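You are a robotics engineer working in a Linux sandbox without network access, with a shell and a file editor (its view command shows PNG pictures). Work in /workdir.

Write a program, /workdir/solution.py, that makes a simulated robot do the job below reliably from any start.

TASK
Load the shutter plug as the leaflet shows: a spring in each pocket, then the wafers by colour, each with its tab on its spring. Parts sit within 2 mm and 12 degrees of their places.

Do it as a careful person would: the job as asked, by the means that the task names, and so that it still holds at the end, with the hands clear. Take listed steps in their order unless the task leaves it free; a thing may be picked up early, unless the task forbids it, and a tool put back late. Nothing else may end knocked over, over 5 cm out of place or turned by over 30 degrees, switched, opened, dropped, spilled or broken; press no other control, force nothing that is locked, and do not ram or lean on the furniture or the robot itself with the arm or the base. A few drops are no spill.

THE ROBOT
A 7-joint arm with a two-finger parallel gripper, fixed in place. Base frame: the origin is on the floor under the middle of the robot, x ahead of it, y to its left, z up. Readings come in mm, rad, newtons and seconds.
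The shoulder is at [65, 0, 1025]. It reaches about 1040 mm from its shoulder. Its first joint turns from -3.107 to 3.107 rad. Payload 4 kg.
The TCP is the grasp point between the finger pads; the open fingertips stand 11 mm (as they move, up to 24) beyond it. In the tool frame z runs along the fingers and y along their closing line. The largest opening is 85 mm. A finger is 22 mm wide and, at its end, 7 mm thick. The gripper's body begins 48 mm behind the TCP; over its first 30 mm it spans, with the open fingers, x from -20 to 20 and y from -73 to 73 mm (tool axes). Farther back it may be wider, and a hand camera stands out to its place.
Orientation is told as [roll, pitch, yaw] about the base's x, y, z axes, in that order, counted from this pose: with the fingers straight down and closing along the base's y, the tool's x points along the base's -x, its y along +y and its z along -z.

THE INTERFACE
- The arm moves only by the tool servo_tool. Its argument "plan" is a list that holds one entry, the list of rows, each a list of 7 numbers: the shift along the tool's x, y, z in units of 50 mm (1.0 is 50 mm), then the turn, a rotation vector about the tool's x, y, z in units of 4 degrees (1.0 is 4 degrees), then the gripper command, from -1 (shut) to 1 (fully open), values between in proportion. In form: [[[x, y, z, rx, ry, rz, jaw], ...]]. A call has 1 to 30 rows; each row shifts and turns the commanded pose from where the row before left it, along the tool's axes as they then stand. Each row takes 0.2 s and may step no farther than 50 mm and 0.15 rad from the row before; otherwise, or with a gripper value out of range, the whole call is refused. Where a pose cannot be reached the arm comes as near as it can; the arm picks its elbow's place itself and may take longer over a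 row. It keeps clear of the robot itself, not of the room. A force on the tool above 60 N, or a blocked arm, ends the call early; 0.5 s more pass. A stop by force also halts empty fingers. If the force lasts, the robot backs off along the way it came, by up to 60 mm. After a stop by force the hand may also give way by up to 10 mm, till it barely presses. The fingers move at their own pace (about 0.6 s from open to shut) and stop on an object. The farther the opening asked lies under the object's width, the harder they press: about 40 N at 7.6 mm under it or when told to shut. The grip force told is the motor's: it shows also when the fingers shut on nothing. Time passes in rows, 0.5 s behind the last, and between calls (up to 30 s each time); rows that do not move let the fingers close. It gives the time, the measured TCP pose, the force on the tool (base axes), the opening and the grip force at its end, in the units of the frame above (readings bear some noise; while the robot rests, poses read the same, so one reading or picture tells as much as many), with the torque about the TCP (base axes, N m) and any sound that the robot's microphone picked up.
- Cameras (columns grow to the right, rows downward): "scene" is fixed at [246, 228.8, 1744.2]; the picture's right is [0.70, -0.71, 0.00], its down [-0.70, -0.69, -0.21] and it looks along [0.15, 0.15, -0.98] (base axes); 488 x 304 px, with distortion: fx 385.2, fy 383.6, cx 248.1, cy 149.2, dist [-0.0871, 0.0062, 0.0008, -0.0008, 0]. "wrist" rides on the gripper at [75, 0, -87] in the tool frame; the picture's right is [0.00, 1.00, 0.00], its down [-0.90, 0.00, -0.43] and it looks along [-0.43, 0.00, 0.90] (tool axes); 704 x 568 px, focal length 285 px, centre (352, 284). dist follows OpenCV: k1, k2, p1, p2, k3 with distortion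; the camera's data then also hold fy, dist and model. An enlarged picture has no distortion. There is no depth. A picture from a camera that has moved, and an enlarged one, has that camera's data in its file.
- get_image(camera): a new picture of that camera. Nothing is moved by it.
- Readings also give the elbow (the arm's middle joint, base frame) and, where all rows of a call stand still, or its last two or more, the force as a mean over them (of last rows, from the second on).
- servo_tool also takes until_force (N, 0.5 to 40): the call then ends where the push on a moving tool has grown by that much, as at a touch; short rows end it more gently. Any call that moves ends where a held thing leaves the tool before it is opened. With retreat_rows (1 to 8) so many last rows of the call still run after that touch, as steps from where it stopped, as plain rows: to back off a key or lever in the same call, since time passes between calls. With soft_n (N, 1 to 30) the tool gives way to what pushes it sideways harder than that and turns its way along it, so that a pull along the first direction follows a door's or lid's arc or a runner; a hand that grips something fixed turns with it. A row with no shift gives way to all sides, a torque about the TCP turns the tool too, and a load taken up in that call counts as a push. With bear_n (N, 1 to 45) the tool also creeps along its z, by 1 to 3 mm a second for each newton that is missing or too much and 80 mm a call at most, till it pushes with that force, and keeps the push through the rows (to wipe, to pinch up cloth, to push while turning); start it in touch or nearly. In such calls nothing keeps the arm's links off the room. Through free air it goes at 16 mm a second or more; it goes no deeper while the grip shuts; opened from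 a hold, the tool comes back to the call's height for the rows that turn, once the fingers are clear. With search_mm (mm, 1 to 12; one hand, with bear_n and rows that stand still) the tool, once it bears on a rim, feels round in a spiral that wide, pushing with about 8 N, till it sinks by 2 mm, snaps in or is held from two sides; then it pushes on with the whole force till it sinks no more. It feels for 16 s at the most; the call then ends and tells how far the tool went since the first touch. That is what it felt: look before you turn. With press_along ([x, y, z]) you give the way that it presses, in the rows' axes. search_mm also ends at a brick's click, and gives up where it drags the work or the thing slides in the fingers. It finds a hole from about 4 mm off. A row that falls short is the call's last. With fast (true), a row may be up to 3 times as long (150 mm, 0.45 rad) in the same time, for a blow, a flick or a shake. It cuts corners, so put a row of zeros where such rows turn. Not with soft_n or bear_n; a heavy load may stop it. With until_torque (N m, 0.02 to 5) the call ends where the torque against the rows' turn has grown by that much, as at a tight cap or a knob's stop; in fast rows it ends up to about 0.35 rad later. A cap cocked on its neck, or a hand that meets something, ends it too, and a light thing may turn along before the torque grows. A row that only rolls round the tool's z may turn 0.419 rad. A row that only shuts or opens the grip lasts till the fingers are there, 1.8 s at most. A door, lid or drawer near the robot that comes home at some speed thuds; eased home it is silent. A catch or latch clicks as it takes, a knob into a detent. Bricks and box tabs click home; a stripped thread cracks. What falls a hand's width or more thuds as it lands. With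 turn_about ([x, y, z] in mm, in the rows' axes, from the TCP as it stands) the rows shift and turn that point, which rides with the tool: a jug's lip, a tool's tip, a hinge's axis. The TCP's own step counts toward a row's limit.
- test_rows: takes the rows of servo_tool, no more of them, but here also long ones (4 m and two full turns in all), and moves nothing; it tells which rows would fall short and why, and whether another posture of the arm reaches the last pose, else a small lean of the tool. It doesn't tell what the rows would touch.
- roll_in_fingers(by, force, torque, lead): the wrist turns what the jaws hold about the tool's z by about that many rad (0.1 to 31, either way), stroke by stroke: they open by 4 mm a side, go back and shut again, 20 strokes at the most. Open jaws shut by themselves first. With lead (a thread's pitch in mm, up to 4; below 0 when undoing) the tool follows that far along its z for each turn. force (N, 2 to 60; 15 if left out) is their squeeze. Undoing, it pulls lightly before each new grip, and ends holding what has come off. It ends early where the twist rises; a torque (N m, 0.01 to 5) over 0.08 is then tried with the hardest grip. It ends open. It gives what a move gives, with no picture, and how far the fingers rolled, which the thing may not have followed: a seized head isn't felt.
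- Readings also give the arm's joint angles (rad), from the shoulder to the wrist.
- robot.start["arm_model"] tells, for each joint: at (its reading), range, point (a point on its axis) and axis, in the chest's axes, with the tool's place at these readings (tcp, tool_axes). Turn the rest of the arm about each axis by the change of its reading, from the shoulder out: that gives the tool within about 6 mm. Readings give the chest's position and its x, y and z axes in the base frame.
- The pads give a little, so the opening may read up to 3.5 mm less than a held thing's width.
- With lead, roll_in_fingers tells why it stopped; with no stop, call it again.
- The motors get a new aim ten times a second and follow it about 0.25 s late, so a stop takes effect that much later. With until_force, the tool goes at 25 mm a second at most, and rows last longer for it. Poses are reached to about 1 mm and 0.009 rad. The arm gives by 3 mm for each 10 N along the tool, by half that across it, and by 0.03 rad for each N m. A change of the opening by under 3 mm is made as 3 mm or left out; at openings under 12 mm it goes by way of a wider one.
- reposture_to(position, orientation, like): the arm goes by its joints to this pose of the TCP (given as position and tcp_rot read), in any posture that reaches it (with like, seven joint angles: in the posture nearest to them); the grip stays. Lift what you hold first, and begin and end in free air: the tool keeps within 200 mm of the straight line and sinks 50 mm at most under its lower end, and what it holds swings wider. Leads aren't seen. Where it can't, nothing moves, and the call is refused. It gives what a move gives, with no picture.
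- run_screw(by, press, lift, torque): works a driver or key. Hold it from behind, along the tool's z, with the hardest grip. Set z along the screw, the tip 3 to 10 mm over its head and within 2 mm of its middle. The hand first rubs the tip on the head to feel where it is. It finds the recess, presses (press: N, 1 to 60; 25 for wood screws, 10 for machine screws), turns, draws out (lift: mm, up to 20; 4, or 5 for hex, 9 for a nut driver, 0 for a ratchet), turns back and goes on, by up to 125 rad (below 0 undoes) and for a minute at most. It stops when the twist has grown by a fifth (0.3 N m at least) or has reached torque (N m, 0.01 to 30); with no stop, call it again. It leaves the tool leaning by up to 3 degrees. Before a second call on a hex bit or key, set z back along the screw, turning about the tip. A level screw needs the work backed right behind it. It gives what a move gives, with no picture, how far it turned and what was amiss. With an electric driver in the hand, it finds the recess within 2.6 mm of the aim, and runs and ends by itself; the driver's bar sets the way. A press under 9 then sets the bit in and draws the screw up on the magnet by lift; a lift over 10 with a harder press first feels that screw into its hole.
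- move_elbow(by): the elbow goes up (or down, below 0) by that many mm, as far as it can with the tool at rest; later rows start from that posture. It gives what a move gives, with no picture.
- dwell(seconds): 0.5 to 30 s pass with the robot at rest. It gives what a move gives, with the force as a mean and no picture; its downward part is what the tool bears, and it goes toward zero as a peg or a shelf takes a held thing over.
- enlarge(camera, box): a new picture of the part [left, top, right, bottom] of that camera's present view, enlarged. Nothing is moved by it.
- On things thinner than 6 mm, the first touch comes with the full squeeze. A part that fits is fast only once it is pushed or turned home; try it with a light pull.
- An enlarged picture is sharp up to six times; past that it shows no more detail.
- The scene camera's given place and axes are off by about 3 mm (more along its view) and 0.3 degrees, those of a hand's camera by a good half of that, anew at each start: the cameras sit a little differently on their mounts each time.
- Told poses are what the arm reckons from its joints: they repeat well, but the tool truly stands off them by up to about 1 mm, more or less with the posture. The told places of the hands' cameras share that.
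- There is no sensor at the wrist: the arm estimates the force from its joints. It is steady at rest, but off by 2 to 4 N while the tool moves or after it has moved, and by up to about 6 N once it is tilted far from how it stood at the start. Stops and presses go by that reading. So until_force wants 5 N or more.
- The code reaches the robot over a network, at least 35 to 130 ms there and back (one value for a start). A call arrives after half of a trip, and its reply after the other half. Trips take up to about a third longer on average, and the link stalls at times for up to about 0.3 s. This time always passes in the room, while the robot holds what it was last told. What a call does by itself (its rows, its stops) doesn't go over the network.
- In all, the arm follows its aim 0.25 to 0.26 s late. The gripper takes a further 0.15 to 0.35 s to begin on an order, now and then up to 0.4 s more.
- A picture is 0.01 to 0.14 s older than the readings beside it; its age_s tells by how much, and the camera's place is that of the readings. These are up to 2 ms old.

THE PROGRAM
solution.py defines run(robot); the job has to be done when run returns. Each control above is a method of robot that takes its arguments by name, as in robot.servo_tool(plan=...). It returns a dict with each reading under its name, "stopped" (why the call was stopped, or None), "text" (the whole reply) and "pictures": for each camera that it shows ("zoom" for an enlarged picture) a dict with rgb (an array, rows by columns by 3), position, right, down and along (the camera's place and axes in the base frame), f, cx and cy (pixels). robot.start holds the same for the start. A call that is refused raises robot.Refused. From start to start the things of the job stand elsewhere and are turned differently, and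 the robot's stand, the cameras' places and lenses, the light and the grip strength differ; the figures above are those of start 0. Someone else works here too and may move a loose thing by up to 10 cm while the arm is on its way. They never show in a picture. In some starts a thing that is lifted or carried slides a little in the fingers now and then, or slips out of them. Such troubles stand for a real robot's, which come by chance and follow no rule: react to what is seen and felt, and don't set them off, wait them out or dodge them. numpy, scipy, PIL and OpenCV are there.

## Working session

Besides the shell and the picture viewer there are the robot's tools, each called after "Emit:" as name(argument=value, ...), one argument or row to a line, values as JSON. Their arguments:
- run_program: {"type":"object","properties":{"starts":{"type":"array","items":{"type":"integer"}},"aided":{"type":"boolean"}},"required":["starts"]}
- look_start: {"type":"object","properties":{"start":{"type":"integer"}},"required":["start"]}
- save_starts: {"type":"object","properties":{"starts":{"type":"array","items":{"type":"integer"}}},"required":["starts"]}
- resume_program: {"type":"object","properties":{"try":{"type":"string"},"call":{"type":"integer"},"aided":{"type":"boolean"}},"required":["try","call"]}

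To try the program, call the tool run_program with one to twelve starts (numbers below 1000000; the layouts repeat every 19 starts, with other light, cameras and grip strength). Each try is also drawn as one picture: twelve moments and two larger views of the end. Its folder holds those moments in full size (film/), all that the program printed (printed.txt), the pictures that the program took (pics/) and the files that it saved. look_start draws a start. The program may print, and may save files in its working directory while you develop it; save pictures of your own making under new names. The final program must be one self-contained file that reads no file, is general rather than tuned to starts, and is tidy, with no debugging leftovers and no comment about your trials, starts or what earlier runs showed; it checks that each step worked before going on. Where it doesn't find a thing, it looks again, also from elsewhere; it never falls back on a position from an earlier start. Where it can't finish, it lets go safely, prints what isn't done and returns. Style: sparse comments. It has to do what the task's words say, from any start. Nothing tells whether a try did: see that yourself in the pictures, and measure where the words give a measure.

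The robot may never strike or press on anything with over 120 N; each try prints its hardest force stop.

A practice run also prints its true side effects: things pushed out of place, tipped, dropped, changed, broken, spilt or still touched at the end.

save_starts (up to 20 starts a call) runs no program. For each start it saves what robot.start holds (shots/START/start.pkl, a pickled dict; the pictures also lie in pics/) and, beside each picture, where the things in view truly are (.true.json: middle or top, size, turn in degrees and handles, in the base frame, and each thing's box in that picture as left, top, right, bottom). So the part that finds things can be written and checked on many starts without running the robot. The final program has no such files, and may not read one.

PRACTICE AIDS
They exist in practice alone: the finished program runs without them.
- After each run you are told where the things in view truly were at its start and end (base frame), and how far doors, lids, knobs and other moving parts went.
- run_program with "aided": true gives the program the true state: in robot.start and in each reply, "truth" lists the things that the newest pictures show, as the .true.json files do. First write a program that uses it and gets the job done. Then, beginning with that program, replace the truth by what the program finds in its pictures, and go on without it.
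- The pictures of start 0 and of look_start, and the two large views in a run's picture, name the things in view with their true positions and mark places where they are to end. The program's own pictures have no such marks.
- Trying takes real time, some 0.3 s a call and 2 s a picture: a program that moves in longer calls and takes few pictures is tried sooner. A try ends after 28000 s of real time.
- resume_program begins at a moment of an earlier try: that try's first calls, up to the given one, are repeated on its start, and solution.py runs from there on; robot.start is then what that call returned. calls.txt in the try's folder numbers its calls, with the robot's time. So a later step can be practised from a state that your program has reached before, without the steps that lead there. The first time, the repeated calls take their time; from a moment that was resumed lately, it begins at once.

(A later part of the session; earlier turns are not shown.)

```bash
cd /workdir && grep -v "^lower\|^touch\|^spot\|^slot . [01]\.[0-9][0-9][0-9]\|^pose\|^sunk\|^ring\|^wafer " runs/086_start6001/log.txt | sed -E 's/([0-9]\.[0-9]{2})[0-9]+/\1/g' | cut -c1-190 | tr -s ' ' | awk '/^ \[v/{printf "%s", $0; next} {print}' | tail -230
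```

```text
mount [ 72.31 0.72 -87.15] 0.98
 [v001_find_plug t=8.5] [v002_find_plug t=8.5]plug [459.15 424.61 773.66] -45.02 1.0
 [v003_plug t=14.5]fit (array([459.57, 424.36, 775.62]), -45.07, 0.97)
 [v004_plug t=15.8]fit (array([459.39, 424.14, 775.45]), -45.08, 0.95)
 [v005_over t=20.5]front -226.5
 [v006_check t=24.0]slid -0.50 [-0.38 -0.02 0. ] 0.97
pockets [-0.56 -0.79 -0.67 -0.86 -0.62 -0.84] [-0.01 0.01 0.04 0.06 0.07 0.02] [2.96 2.95 3. 0.91 0.96 2.91]
stray [-14.72 6.23 4. ] 66 0.02
 [v007_tile t=29.8] [v008_sight t=31.6]grip 4.0 62.91 0.0
held [ 8.18 -0. 31.28] 4.0
 [v009_held t=63.8]follow [-0.08 -0.24 0. ] 0.57
slot 0 0 [-16.34 9.31 13.88]
drawn [-15.84 7.82 7.48]
release [-16.4 7.26 4.18] [0.1, 1.6, 3.6]
 [v010_check t=78.2]slid -0.70 [-0.53 0.53 0. ] 0.99
pockets [ 0.37 -0.79 -0.67 -0.85 -0.65 -0.83] [0.8 0.01 0.03 0.06 0.07 0.01] [0.36 2.95 0.93 0.96 0.91 2.91]
stray [-11.73 -6.07 4. ] 75 0.02
 [v011_sight t=83.4]grip 4.0 -45.08 0.0
held [ 8.25 -0. 30.04] 4.0
 [v012_held t=102.5]follow [0.45 0.6 0. ] 0.79
slot 2 0 [-3.73 8.52 14.09]
drawn [-3.3 6.68 7.89]
release [-3.37 7.04 5.19] [1.4, 0.9, 4.5]
 [v013_check t=120.6]slid -0.50 [-0.4 -0.29 0. ] 0.99
pockets [ 0.39 -0.8 0.2 -0.78 -0.63 -0.81] [0.69 0.05 0.61 0.02 0.09 0.01] [0.47 2.94 0.36 0.91 0.96 2.96]
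stray [13.29 -0.94 4. ] 45 0.02
 [v014_sight t=125.8] [v015_tile t=128.7] [v016_sight t=130.4]grip 4.0 -45.08 0.0
held [ 6.95 -0. 30.85] 4.0
 [v017_held t=155.2]follow [ 0.22 -0.32 0. ] 0.96
slot 4 0 [ 9.7 9.2 13.84]
drawn [9.84 7.22 7.74]
release [9.7 7.36 4.74] [-0.3, -0.1, 2.2]
 [v018_check t=173.5]slid -0.30 [-0.18 -0. 0. ] 0.97
pockets [ 0.38 -0.74 0.24 -0.82 0.07 -0.85] [0.7 0.03 0.69 0.04 0.51 0.01] [0.16 3.23 0. 0.97 0.11 3.3 ]
stray [-12.16 -6.7 4. ] 78 0.02
 [v019_sight t=178.6]grip 4.0 -45.08 0.0
held [ 7.15 0. 30.18] 4.0
 [v020_held t=203.3]follow [ 0.29 -0.02 0. ] 0.63
slot 1 0 [-9.4 -9.6 14.25]
drawn [-9.9 -7.55 7.55]
release [-9.9 -7.27 5.65] [-1.3, 0.8, 1.5]
 [v021_check t=221.4]slid -0.40 [-0.32 0.14 0. ] 0.99
pockets [ 0.38 0.24 0.18 -0.78 0.11 -0.84] [0.7 0.72 0.69 0.07 0.36 0. ] [0.2 0.6 0.06 0.95 0.17 3.24]
stray [13.39 0.44 4. ] 45 0.02
 [v022_tile t=227.3] [v023_tile t=229.4] [v024_sight t=231.2]grip 0.94 47.91 0.0
held [ 7.01 -0. 30.06] 4.0
 [v025_held t=260.6]follow [-0.12 0.15 0. ] 0.86
slot 3 0 [ 3. -9.09 13.53]
drawn [ 3.62 -7.17 8.01]
release [ 3.34 -7.11 5.31] [-2.0, -0.3, 3.5]
 [v026_check t=276.2]slid -1.20 [-1.06 -0.34 0. ] 0.97
pockets [ 0.37 0.31 0.22 0.24 0.14 -0.82] [0.78 0.6 0.6 0.65 0.52 0.01] [0.18 0.58 0.16 0.58 0.24 3.07]
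stray [-29.88 -0.26 4. ] 135 0.02
 [v027_over t=282.4]free [ 40. -81.5 -36. ] -45.08
 [v028_sight t=284.6]flat grip 4.0 180 0 14.0 [-70.61 23.65 -36. ] 180.08
 [v029_flat t=312.0]flat held 4.0 [ 0.48 -0.53 0.56]
 STOP 321.6 stopped in row 3: the held thing left the tool; the commanded pose is now the measured one [429.2, 338.8, 798.2] 0.0
Trying again: stopped in row 3: the held thing left the tool; the commanded pose is now the measured one
MISSED stopped in row 3: the held thing left the tool; the commanded pose is now the measured one [429.2 338.8 798.2] 0.0 [0.41, 0.82, -0.54, 1.62, 0.53, 0.85, 1.17]
 STOP 321.6 stopped in row 3: the held thing left the tool; the commanded pose is now the measured one [429.2, 338.8, 798.2] 0.0
 [v030_missed t=323.1] [v031_tile t=327.1] [v032_check t=331.0]slid -3.55e-15 [ 0.14 -0.11 0. ] 0.96
pockets [ 0.37 0.27 0.19 0.2 0.12 -0.83] [0.69 0.59 0.75 0.95 0.33 0.01] [0.25 0.64 0.16 0.49 0.16 3.15]
stray [2.47 1.17 4. ] 93 0.02
 [v033_sight t=336.2] [v034_sight t=337.7] [v035_over t=340.4]free [ 60. -131.5 -36. ] -45.08
 [v036_sight t=342.6]flat grip 4.0 89.91 0 19.00 [ 38.42 -75.87 -36. ] 180.08
 [v037_flat t=362.8]flat held 11.2 [0.01 0.49 0.46]
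 [v038_down t=376.4]set down [ 0.19 -0.29 0.76]
 [v039_sight t=392.3] [v040_corner t=409.3]corner [ 0.09 0.06 -0.43]
 [v041_corner t=412.8] [v042_corner t=415.6]corner held 4.0
 [v043_down t=422.1]set down [ 1.15 -0.51 0.91]
 [v044_sight t=437.6]grip 4.0 -45.08 0.0
held [ 7.25 0. 31.49] 4.0
 [v045_held t=461.5]follow [ 0.55 -0.45 0. ] 0.93
slot 5 0 [16.39 -9.35 13.96]
drawn [16.38 -6.94 8.36]
release [16.38 -7.23 4.76] [-1.1, -0.5, 2.1]
 [v046_check t=474.7]slid -3.55e-15 [0.11 0.39 0. ] 0.94
pockets [0.36 0.29 0.19 0.19 0.08 0.27] [0.73 0.75 0.57 0.6 0.54 0.32] [0.24 0.64 0.16 0.4 0.08 0.43]
 [v047_plug t=479.8]fit (array([459.08, 424.47, 775.57]), -44.74, 0.90)
 [v048_plug t=481.0]fit (array([459.09, 424.61, 775.84]), -44.72, 0.88)
 [v049_slots t=482.9]slid 0.09 [0.12 0.13 0. ] 0.96
tabs [None, None, None, None, None, None]
pockets [0.36 0.29 0.2 0.17 0.1 0. ] [0.7 0.61 0.51 0.62 0.21 0.01] [0.25 0.66 0.24 0.49 0.24 0.48]
 [v050_over t=486.0]rack score 0.93
rack (array([663.77, 367.82, 758.7 ]), 137.0)
 [v051_wafer t=488.8] [v052_wafer t=490.1] [v053_wafer t=491.5] [v054_wafer t=492.8] [v055_wafer t=494.1] [v056_pre t=497.0]side False False [694.22 340.07 773.69] [-0.36 -0.05 0. ] 0.92
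held [ 3.59 0. 36.81] 2.0
 [v057_wheld t=510.6]follow [0.12 0.11 0. ] 0.74
slot 0 0 0 [-16.41 -0.06 17.29]
release [-16.48 0.15 2.29] 2.09
 [v058_wrel t=526.9] [v059_wcheck t=530.9]pressed -0.00
 [v060_slots t=543.1]slid -0.10 [0.01 0.13 0. ] 0.95
tabs [('copper', True), None, None, None, None, None]
pockets [0.28 0.2 0.25 0.16 0.07] [0.8 0.51 0.68 0.48 0.18] [0.56 0.4 0.33 0.34 0.24]
 [v061_wafer t=545.4] [v062_pre t=552.4]side False False [612.14 416.14 773.69] [ 0.07 0.18 -0. ] 1.0
held [ 3.57 -0. 36.52] 2.0
 STOP 569.1 stopped in row 1: the held thing left the tool; the commanded pose is now the measured one [614.4, 419.0, 827.2] 0.0
Trying again: stopped in row 1: the held thing left the tool; the commanded pose is now the measured one
MISSED stopped in row 1: the held thing left the tool; the commanded pose is now the measured one [614.4 419. 827.2] 0.0 [0.72, 1.16, 0.31, 0.59, -0.29, 1.41, -2.87]
 STOP 569.1 stopped in row 1: the held thing left the tool; the commanded pose is now the measured one [614.4, 419.0, 827.2] 0.0
 [v063_missed t=570.6] [v064_tile t=576.9] [v065_slots t=579.3]slid -3.55e-15 [0.13 0.2 0. ] 0.96
tabs [('copper', True), None, None, None, None, None]
pockets [0.31 0.22 0.2 0.15 0.03] [0.78 0.54 0.62 0.23 0.15] [0.64 0.24 0.4 0.18 0.33]
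 [v066_three t=581.6] [v067_three t=583.5] [v068_three t=585.3] [v069_over t=589.5]shift 12.0 [ 1.35 1.48 -4.18] 2.53 226.91 2
 [v070_flat t=615.1]flat held 2.0 [ 0.54 -0.19 -1.9 ] tilt 93.28 -1.59
 [v071_down t=627.9]set down [-0.49 0.81 1.56]
 [v072_three t=649.8] [v073_three t=651.6] [v074_three t=653.4]shift 12.0 [ 1.33 -1.49 -0.78] 2.90 131.76 2
 [v075_flat t=679.8]flat held 2.0 [-0.08 0.16 -4.22] tilt 158.60 -1.68
 [v076_down t=694.8]set down [ 0.04 -0.38 0.06]
 [v077_three t=718.2] [v078_three t=719.8] [v079_three t=721.7]shift 12.0 [-1.45 1.38 -3.85] 2.71 -45.19 2
 [v080_flat t=747.3]flat held 2.0 [-0.17 0.36 -1.79] tilt 89.42 -2.68
 [v081_down t=758.0]set down [-0.67 0.51 -0.26]
 [v082_three t=781.2] [v083_three t=782.9] [v084_three t=784.7]shift 12.0 [-1.37 1.46 -1.11] 2.86 -46.45 2
 [v085_flat t=808.6]flat held 2.0 [-0.09 -0.2 -4.36] tilt 21.02 -1.65
 [v086_down t=818.6]set down [ 0.9 -0.71 0.32]
 [v087_three t=833.7] [v088_three t=835.3] [v089_three t=837.2]shift 1.99 [ 2.12 0.71 -1.35] 14.19 -134.72 0
 [v090_flat t=856.2]flat held 14.0 [0.52 0.23 0.22] tilt 91.08 -2.87
laid [-0.05 0.39 0.57] 14.0
 [v091_prop t=882.2] [v092_prop t=901.0]regrip [-0.53 0.07 0.24] 14.0
 [v093_prop t=903.4] [v094_down t=912.9]set down [0.39 0.49 1.3 ]
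 [v095_three t=936.0] [v096_three t=937.6] [v097_three t=939.5]shift 2.40 [-0.7 2.13 -1.29] 14.21 -45.17 0
 [v098_flat t=960.2]flat held 7.6 [0.7 0.51 2.3 ] tilt 92.48 -1.95
Trying again: the fingers do not hold the wafer
MISSED the fingers do not hold the wafer [414.2 342.1 766.2] 17.6 [0.60, 0.81, -0.25, 1.67, 0.29, 0.69, 1.33]
 [v099_missed t=968.3] [v100_tile t=973.7] [v101_slots t=975.8]slid -0.10 [-0.04 0.33 0. ] 0.96
tabs [('copper', True), None, None, None, None, None]
pockets [0.26 0.21 0.17 0.15 0.01] [ 0.59 0.62 0.69 0.45 -0.04] [0.69 0.2 0.44 0.23 0.44]
 [v102_three t=977.8] [v103_three t=979.5] [v104_three t=981.4] [v105_over t=984.7]shift 1.92 [-0.5 2.19 -1.08] 14.19 -50.39 0
 [v106_flat t=1004.4]flat held 8.0 [1.01 0.45 2.2 ] tilt 90.44 -1.56
Trying again: the fingers do not hold the wafer
MISSED the fingers do not hold the wafer [415.4 341.5 766.1] 18.0 [0.63, 0.80, -0.20, 1.68, 0.24, 0.68, 1.29]
 [v107_missed t=1012.7] [v108_tile t=1017.9] [v109_slots t=1020.0]slid -0.30 [-0.19 0.42 0. ] 0.96
tabs [('copper', True), None, None, None, None, None]
pockets [ 0.31 0.28 0.2 0.1 -0.01] [0.71 0.46 0.59 0.24 0.03] [0.68 0.32 0.4 0.22 0.4 ]
 [v110_three t=1022.0] [v111_three t=1023.7] [v112_three t=1025.5] [v113_over t=1029.0]shift 1.85 [-0.27 2.22 -1.23] 14.16 -56.19 0
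 [v114_flat t=1049.7]flat held 14.0 [0.4 0.4 0.3] tilt 90.38 -2.14
laid [-0.29 0.18 0.46] 14.0
 [v115_prop t=1074.1] [v116_prop t=1090.3]regrip [-0.6 -0.28 0.39] 14.0
 [v117_prop t=1092.7] [v118_down t=1102.6]set down [-0. 0.66 1.09]
 [v119_three t=1125.0] [v120_three t=1126.6] [v121_three t=1128.5]shift 2.19 [ 2.12 -0.74 -1.28] 14.19 133.96 0
 [v122_flat t=1149.4]flat held 14.0 [0.56 0.11 0.6 ] tilt 91.37 -2.18
 STOP 1159.5 stopped in row 28: the held thing left the tool; the commanded pose is now the measured one [419.8, 463.1, 838.7] 19.2
Trying again: stopped in row 28: the held thing left the tool; the commanded pose is now the measured one
MISSED stopped in row 28: the held thing left the tool; the commanded pose is now the measured one [419.8 463.1 838.7] 19.2 [0.78, 0.86, -0.25, 1.24, 0.21, 1.06, 1.30]
 STOP 1159.5 stopped in row 28: the held thing left the tool; the commanded pose is now the measured one [419.8, 463.1, 838.7] 19.2
 [v123_missed t=1161.0] [v124_tile t=1164.9] [v125_slots t=1167.1]slid -0.30 [-0.2 0.25 0. ] 0.96
tabs [('copper', True), None, None, None, None, None]
pockets [0.33 0.2 0.23 0.12 0.03] [0.72 0.63 0.6 0.21 0.18] [0.56 0.32 0.33 0.29 0.24]
 [v126_three t=1169.0] [v127_three t=1170.6] [v128_three t=1172.5] [v129_over t=1176.6]shift 1.55 [-9.74 -2.49 -1.07] 14.18 8.62 0
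 [v130_flat t=1196.3]flat held 14.0 [ 0.87 -0.02 0.3 ] tilt 91.86 -9.59
 [v131_down t=1206.5]set down [ 0.3 -0.67 -0.27]
 [v132_three t=1220.5] [v133_three t=1222.1] [v134_three t=1223.9]shift 1.61 [-2.09 0.77 -1.41] 14.15 -46.55 0
 [v135_flat t=1244.8]flat held 14.0 [0.58 0.22 0.4 ] tilt 91.86 -1.73
laid [-0.15 -0.03 0.66] 14.0
 [v136_prop t=1269.2] [v137_prop t=1288.0]regrip [-1.06 0.75 0.07] 14.0
 [v138_prop t=1290.4] [v139_down t=1300.4]set down [0.08 0.26 0.64]
 [v140_three t=1323.6] [v141_three t=1325.3] [v142_three t=1327.2]shift 1.99 [-2.13 0.67 -1.57] 14.17 -44.08 0
 [v143_flat t=1344.1]flat held 14.0 [0.6 0.85 0.35] tilt 91.61 -2.37
laid [0.51 0.53 0.76] 14.0
 [v144_prop t=1368.6] [v145_prop t=1387.3]regrip [-1.2 0.02 0.14] 14.0
 [v146_prop t=1389.8] [v147_down t=1399.3]set down [-0.13 0.85 0.64]
 [v148_three t=1422.7] [v149_three t=1424.3] [v150_three t=1426.2] [v151_lpre t=1430.0]side True True [424.25 333.9 761.7 ] [-0.61 0.79 0. ] 0.75
held [ 4.4 0. 36.78] 2.0
 [v152_wheld t=1448.3]follow [-0.1 -0.08 0. ] 0.87
slot 1 0 0 [-9.75 0.79 17.61]
release [-10.11 0.58 2.01] 1.79
 [v153_wrel t=1464.7] [v154_wcheck t=1468.8]pressed 0.59
 [v155_slots t=1482.3]slid -0.30 [-0.12 0.3 0. ] 0.96
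tabs [('copper', True), ('brass', True), None, None, None, None]
pockets [0.31 0.19 0.11 0.06] [0.52 0.66 0.23 0.16] [0.16 0.48 0.16 0.41]
 [v156_over t=1485.4]rack score 0.93
rack (array([661.79, 369.83, 758.7 ]), 137.0)
 [v157_wafer t=1487.7] [v158_wafer t=1489.0] [v159_wafer t=1490.3] [v160_pre t=1493.0]side False False [652.6 378.13 773.7 ] [ 0.16 -0.09 -0. ] 0.94
held [ 3.52 -0. 37.29] 2.0
 [v161_wheld t=1506.3]follow [0.03 0.04 0. ] 0.86
slot 2 0 0 [-3.56 -0.3 17.1 ]
release [-3.49 0.19 2. ] 2.29
 [v162_wrel t=1522.5] [v163_wcheck t=1526.3]stuck 3.29
pressed 0.59
 [v164_slots t=1546.1]slid -0.10 [0.01 0.09 0. ] 0.88
tabs [('copper', True), ('brass', True), ('steel', True), None, None, None]
pockets [0.24 0.19 0.03] [0.6 0.47 0.14] [0.54 0.54 0.54]
 [v165_wafer t=1548.7] [v166_pre t=1555.6]side False False [673. 359.3 773.7] [ 0.12 -0.4 0. ] 0.82
held [ 4.6 -0. 36.21] 2.0
 [v167_wheld t=1579.1]follow [-0.06 -0.1 0. ] 0.84
slot 3 0 0 [ 3.37 -0.03 17.68]
release [ 3.01 -0.25 2.58] 1.79
 [v168_wrel t=1590.2] [v169_wcheck t=1594.2]pressed 0.59
 [v170_slots t=1607.6]slid -3.55e-15 [0.07 0.2 0. ] 0.87
tabs [('copper', True), ('brass', True), ('steel', True), ('steel', True), None, None]
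pockets [0.11 0.02] [0.44 0.06] [0.54 0.54]
 [v171_wafer t=1610.3] [v172_wafer t=1611.6] [v173_pre t=1614.4]side False False [713.48 321.19 773.7 ] [-0.42 -0.17 -0. ] 1.0
held [ 3.77 0. 37.09] 2.0
 [v174_wheld t=1633.1]follow [-0.19 -0.09 0. ] 0.83
slot 4 0 0 [ 9.91 -0.41 18.1 ]
release [10.06 -0.13 1.9 ] 1.99
 [v175_wrel t=1649.6] [v176_wcheck t=1653.6]pressed -0.00
 [v177_slots t=1665.8]slid 0.19 [0.26 0.13 0. ] 0.85
tabs [('copper', True), ('brass', True), ('steel', True), ('steel', True), ('copper', True), None]
pockets [0.] [0.13] [0.51]
 [v178_wafer t=1668.0] [v179_pre t=1674.8]side False False [631.36 397.73 773.69] [0.53 0.17 0. ] 0.88
held [ 3.79 0. 37.41] 2.0
 [v180_wheld t=1696.7]follow [0.05 0.02 0. ] 0.77
slot 5 0 0 [15.61 0.4 16.98]
blocked at [15.69 1.67 9.68]
 [v181_wblock t=1711.3]slot 5 0.6 0 [15.43 -0.16 17.08]
blocked at [16.08 0.41 4.8 ]
 [v182_wblock t=1732.2]slot 5 0.6 0 [16.16 -0.06 16.99]
release [15.95 0.16 2.09] 2.49
 [v183_wrel t=1748.4] [v184_wcheck t=1752.3]pressed 0.39
 [v185_slots t=1764.8]slid -0.60 [-0.51 0.72 0. ] 0.80
tabs [('copper', True), ('brass', True), ('steel', True), ('steel', True), ('copper', True), ('brass', True)]
pockets [] [] []
 [v186_level t=1768.6]ends [3.3 3.2 3.1 3. 3. 3.4] 0.25
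 [v187_end t=1770.4]Done: six springs and six wafers are in.
 [v188_missed t=1772.1]real time 889.58
```

```bash
cd /workdir && ls && ls runs/086_start6001 | tail -60 && wc -l src/*.py
```

```text
__pycache__
build.sh
dv.py
fin.py
final_060.py
final_069.py
final_079.py
fit0.py
ld.py
lib0.py
lib1.py
m.png
mont.py
mounts.pkl
off.py
pics
plot.py
runs
see.py
shots
sm.sh
solution.py
src
src_026
src_033
src_035
src_036
src_039
src_040
src_046
src_051
src_056
src_060
src_069
src_079
src_081
src_086
start0
sw.sh
t1.py
t2.py
t3.py
t5.py
t6.py
t7.py
t8.py
t9.py
t_cam.py
t_cam2.py
t_ends.py
t_shine.py
t_stray.py
t_stress.py
t_three.py
v159_wafer.pkl
v159_wafer.png
v160_pre.pkl
v160_pre.png
v161_wheld.pkl
v161_wheld.png
v162_wrel.pkl
v162_wrel.png
v163_wcheck.pkl
v163_wcheck.png
v164_slots.pkl
v164_slots.png
v165_wafer.pkl
v165_wafer.png
v166_pre.pkl
v166_pre.png
v167_wheld.pkl
v167_wheld.png
v168_wrel.pkl
v168_wrel.png
v169_wcheck.pkl
v169_wcheck.png
v170_slots.pkl
v170_slots.png
v171_wafer.pkl
v171_wafer.png
v172_wafer.pkl
v172_wafer.png
v173_pre.pkl
v173_pre.png
v174_wheld.pkl
v174_wheld.png
v175_wrel.pkl
v175_wrel.png
v176_wcheck.pkl
v176_wcheck.png
v177_slots.pkl
v177_slots.png
v178_wafer.pkl
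v178_wafer.png
v179_pre.pkl
v179_pre.png
v180_wheld.pkl
v180_wheld.png
v181_wblock.pkl
v181_wblock.png
v182_wblock.pkl
v182_wblock.png
v183_wrel.pkl
v183_wrel.png
v184_wcheck.pkl
v184_wcheck.png
v185_slots.pkl
v185_slots.png
v186_level.pkl
v186_level.png
v187_end.pkl
v187_end.png
v188_missed.pkl
v188_missed.png
   166 src/a_head.py
   473 src/b_see.py
   237 src/c_arm.py
   995 src/d_job.py
    31 src/x_corner.py
    19 src/x_drop.py
    36 src/x_end.py
    55 src/x_foot.py
    30 src/x_grip.py
    40 src/x_ledge.py
    25 src/x_lie.py
    14 src/x_loose.py
    13 src/x_press.py
    35 src/x_prop.py
    17 src/x_rack.py
    46 src/x_sq.py
    55 src/x_stand.py
    10 src/x_stick.py
     6 src/x_test.py
    27 src/z_dev.py
  2330 total
```

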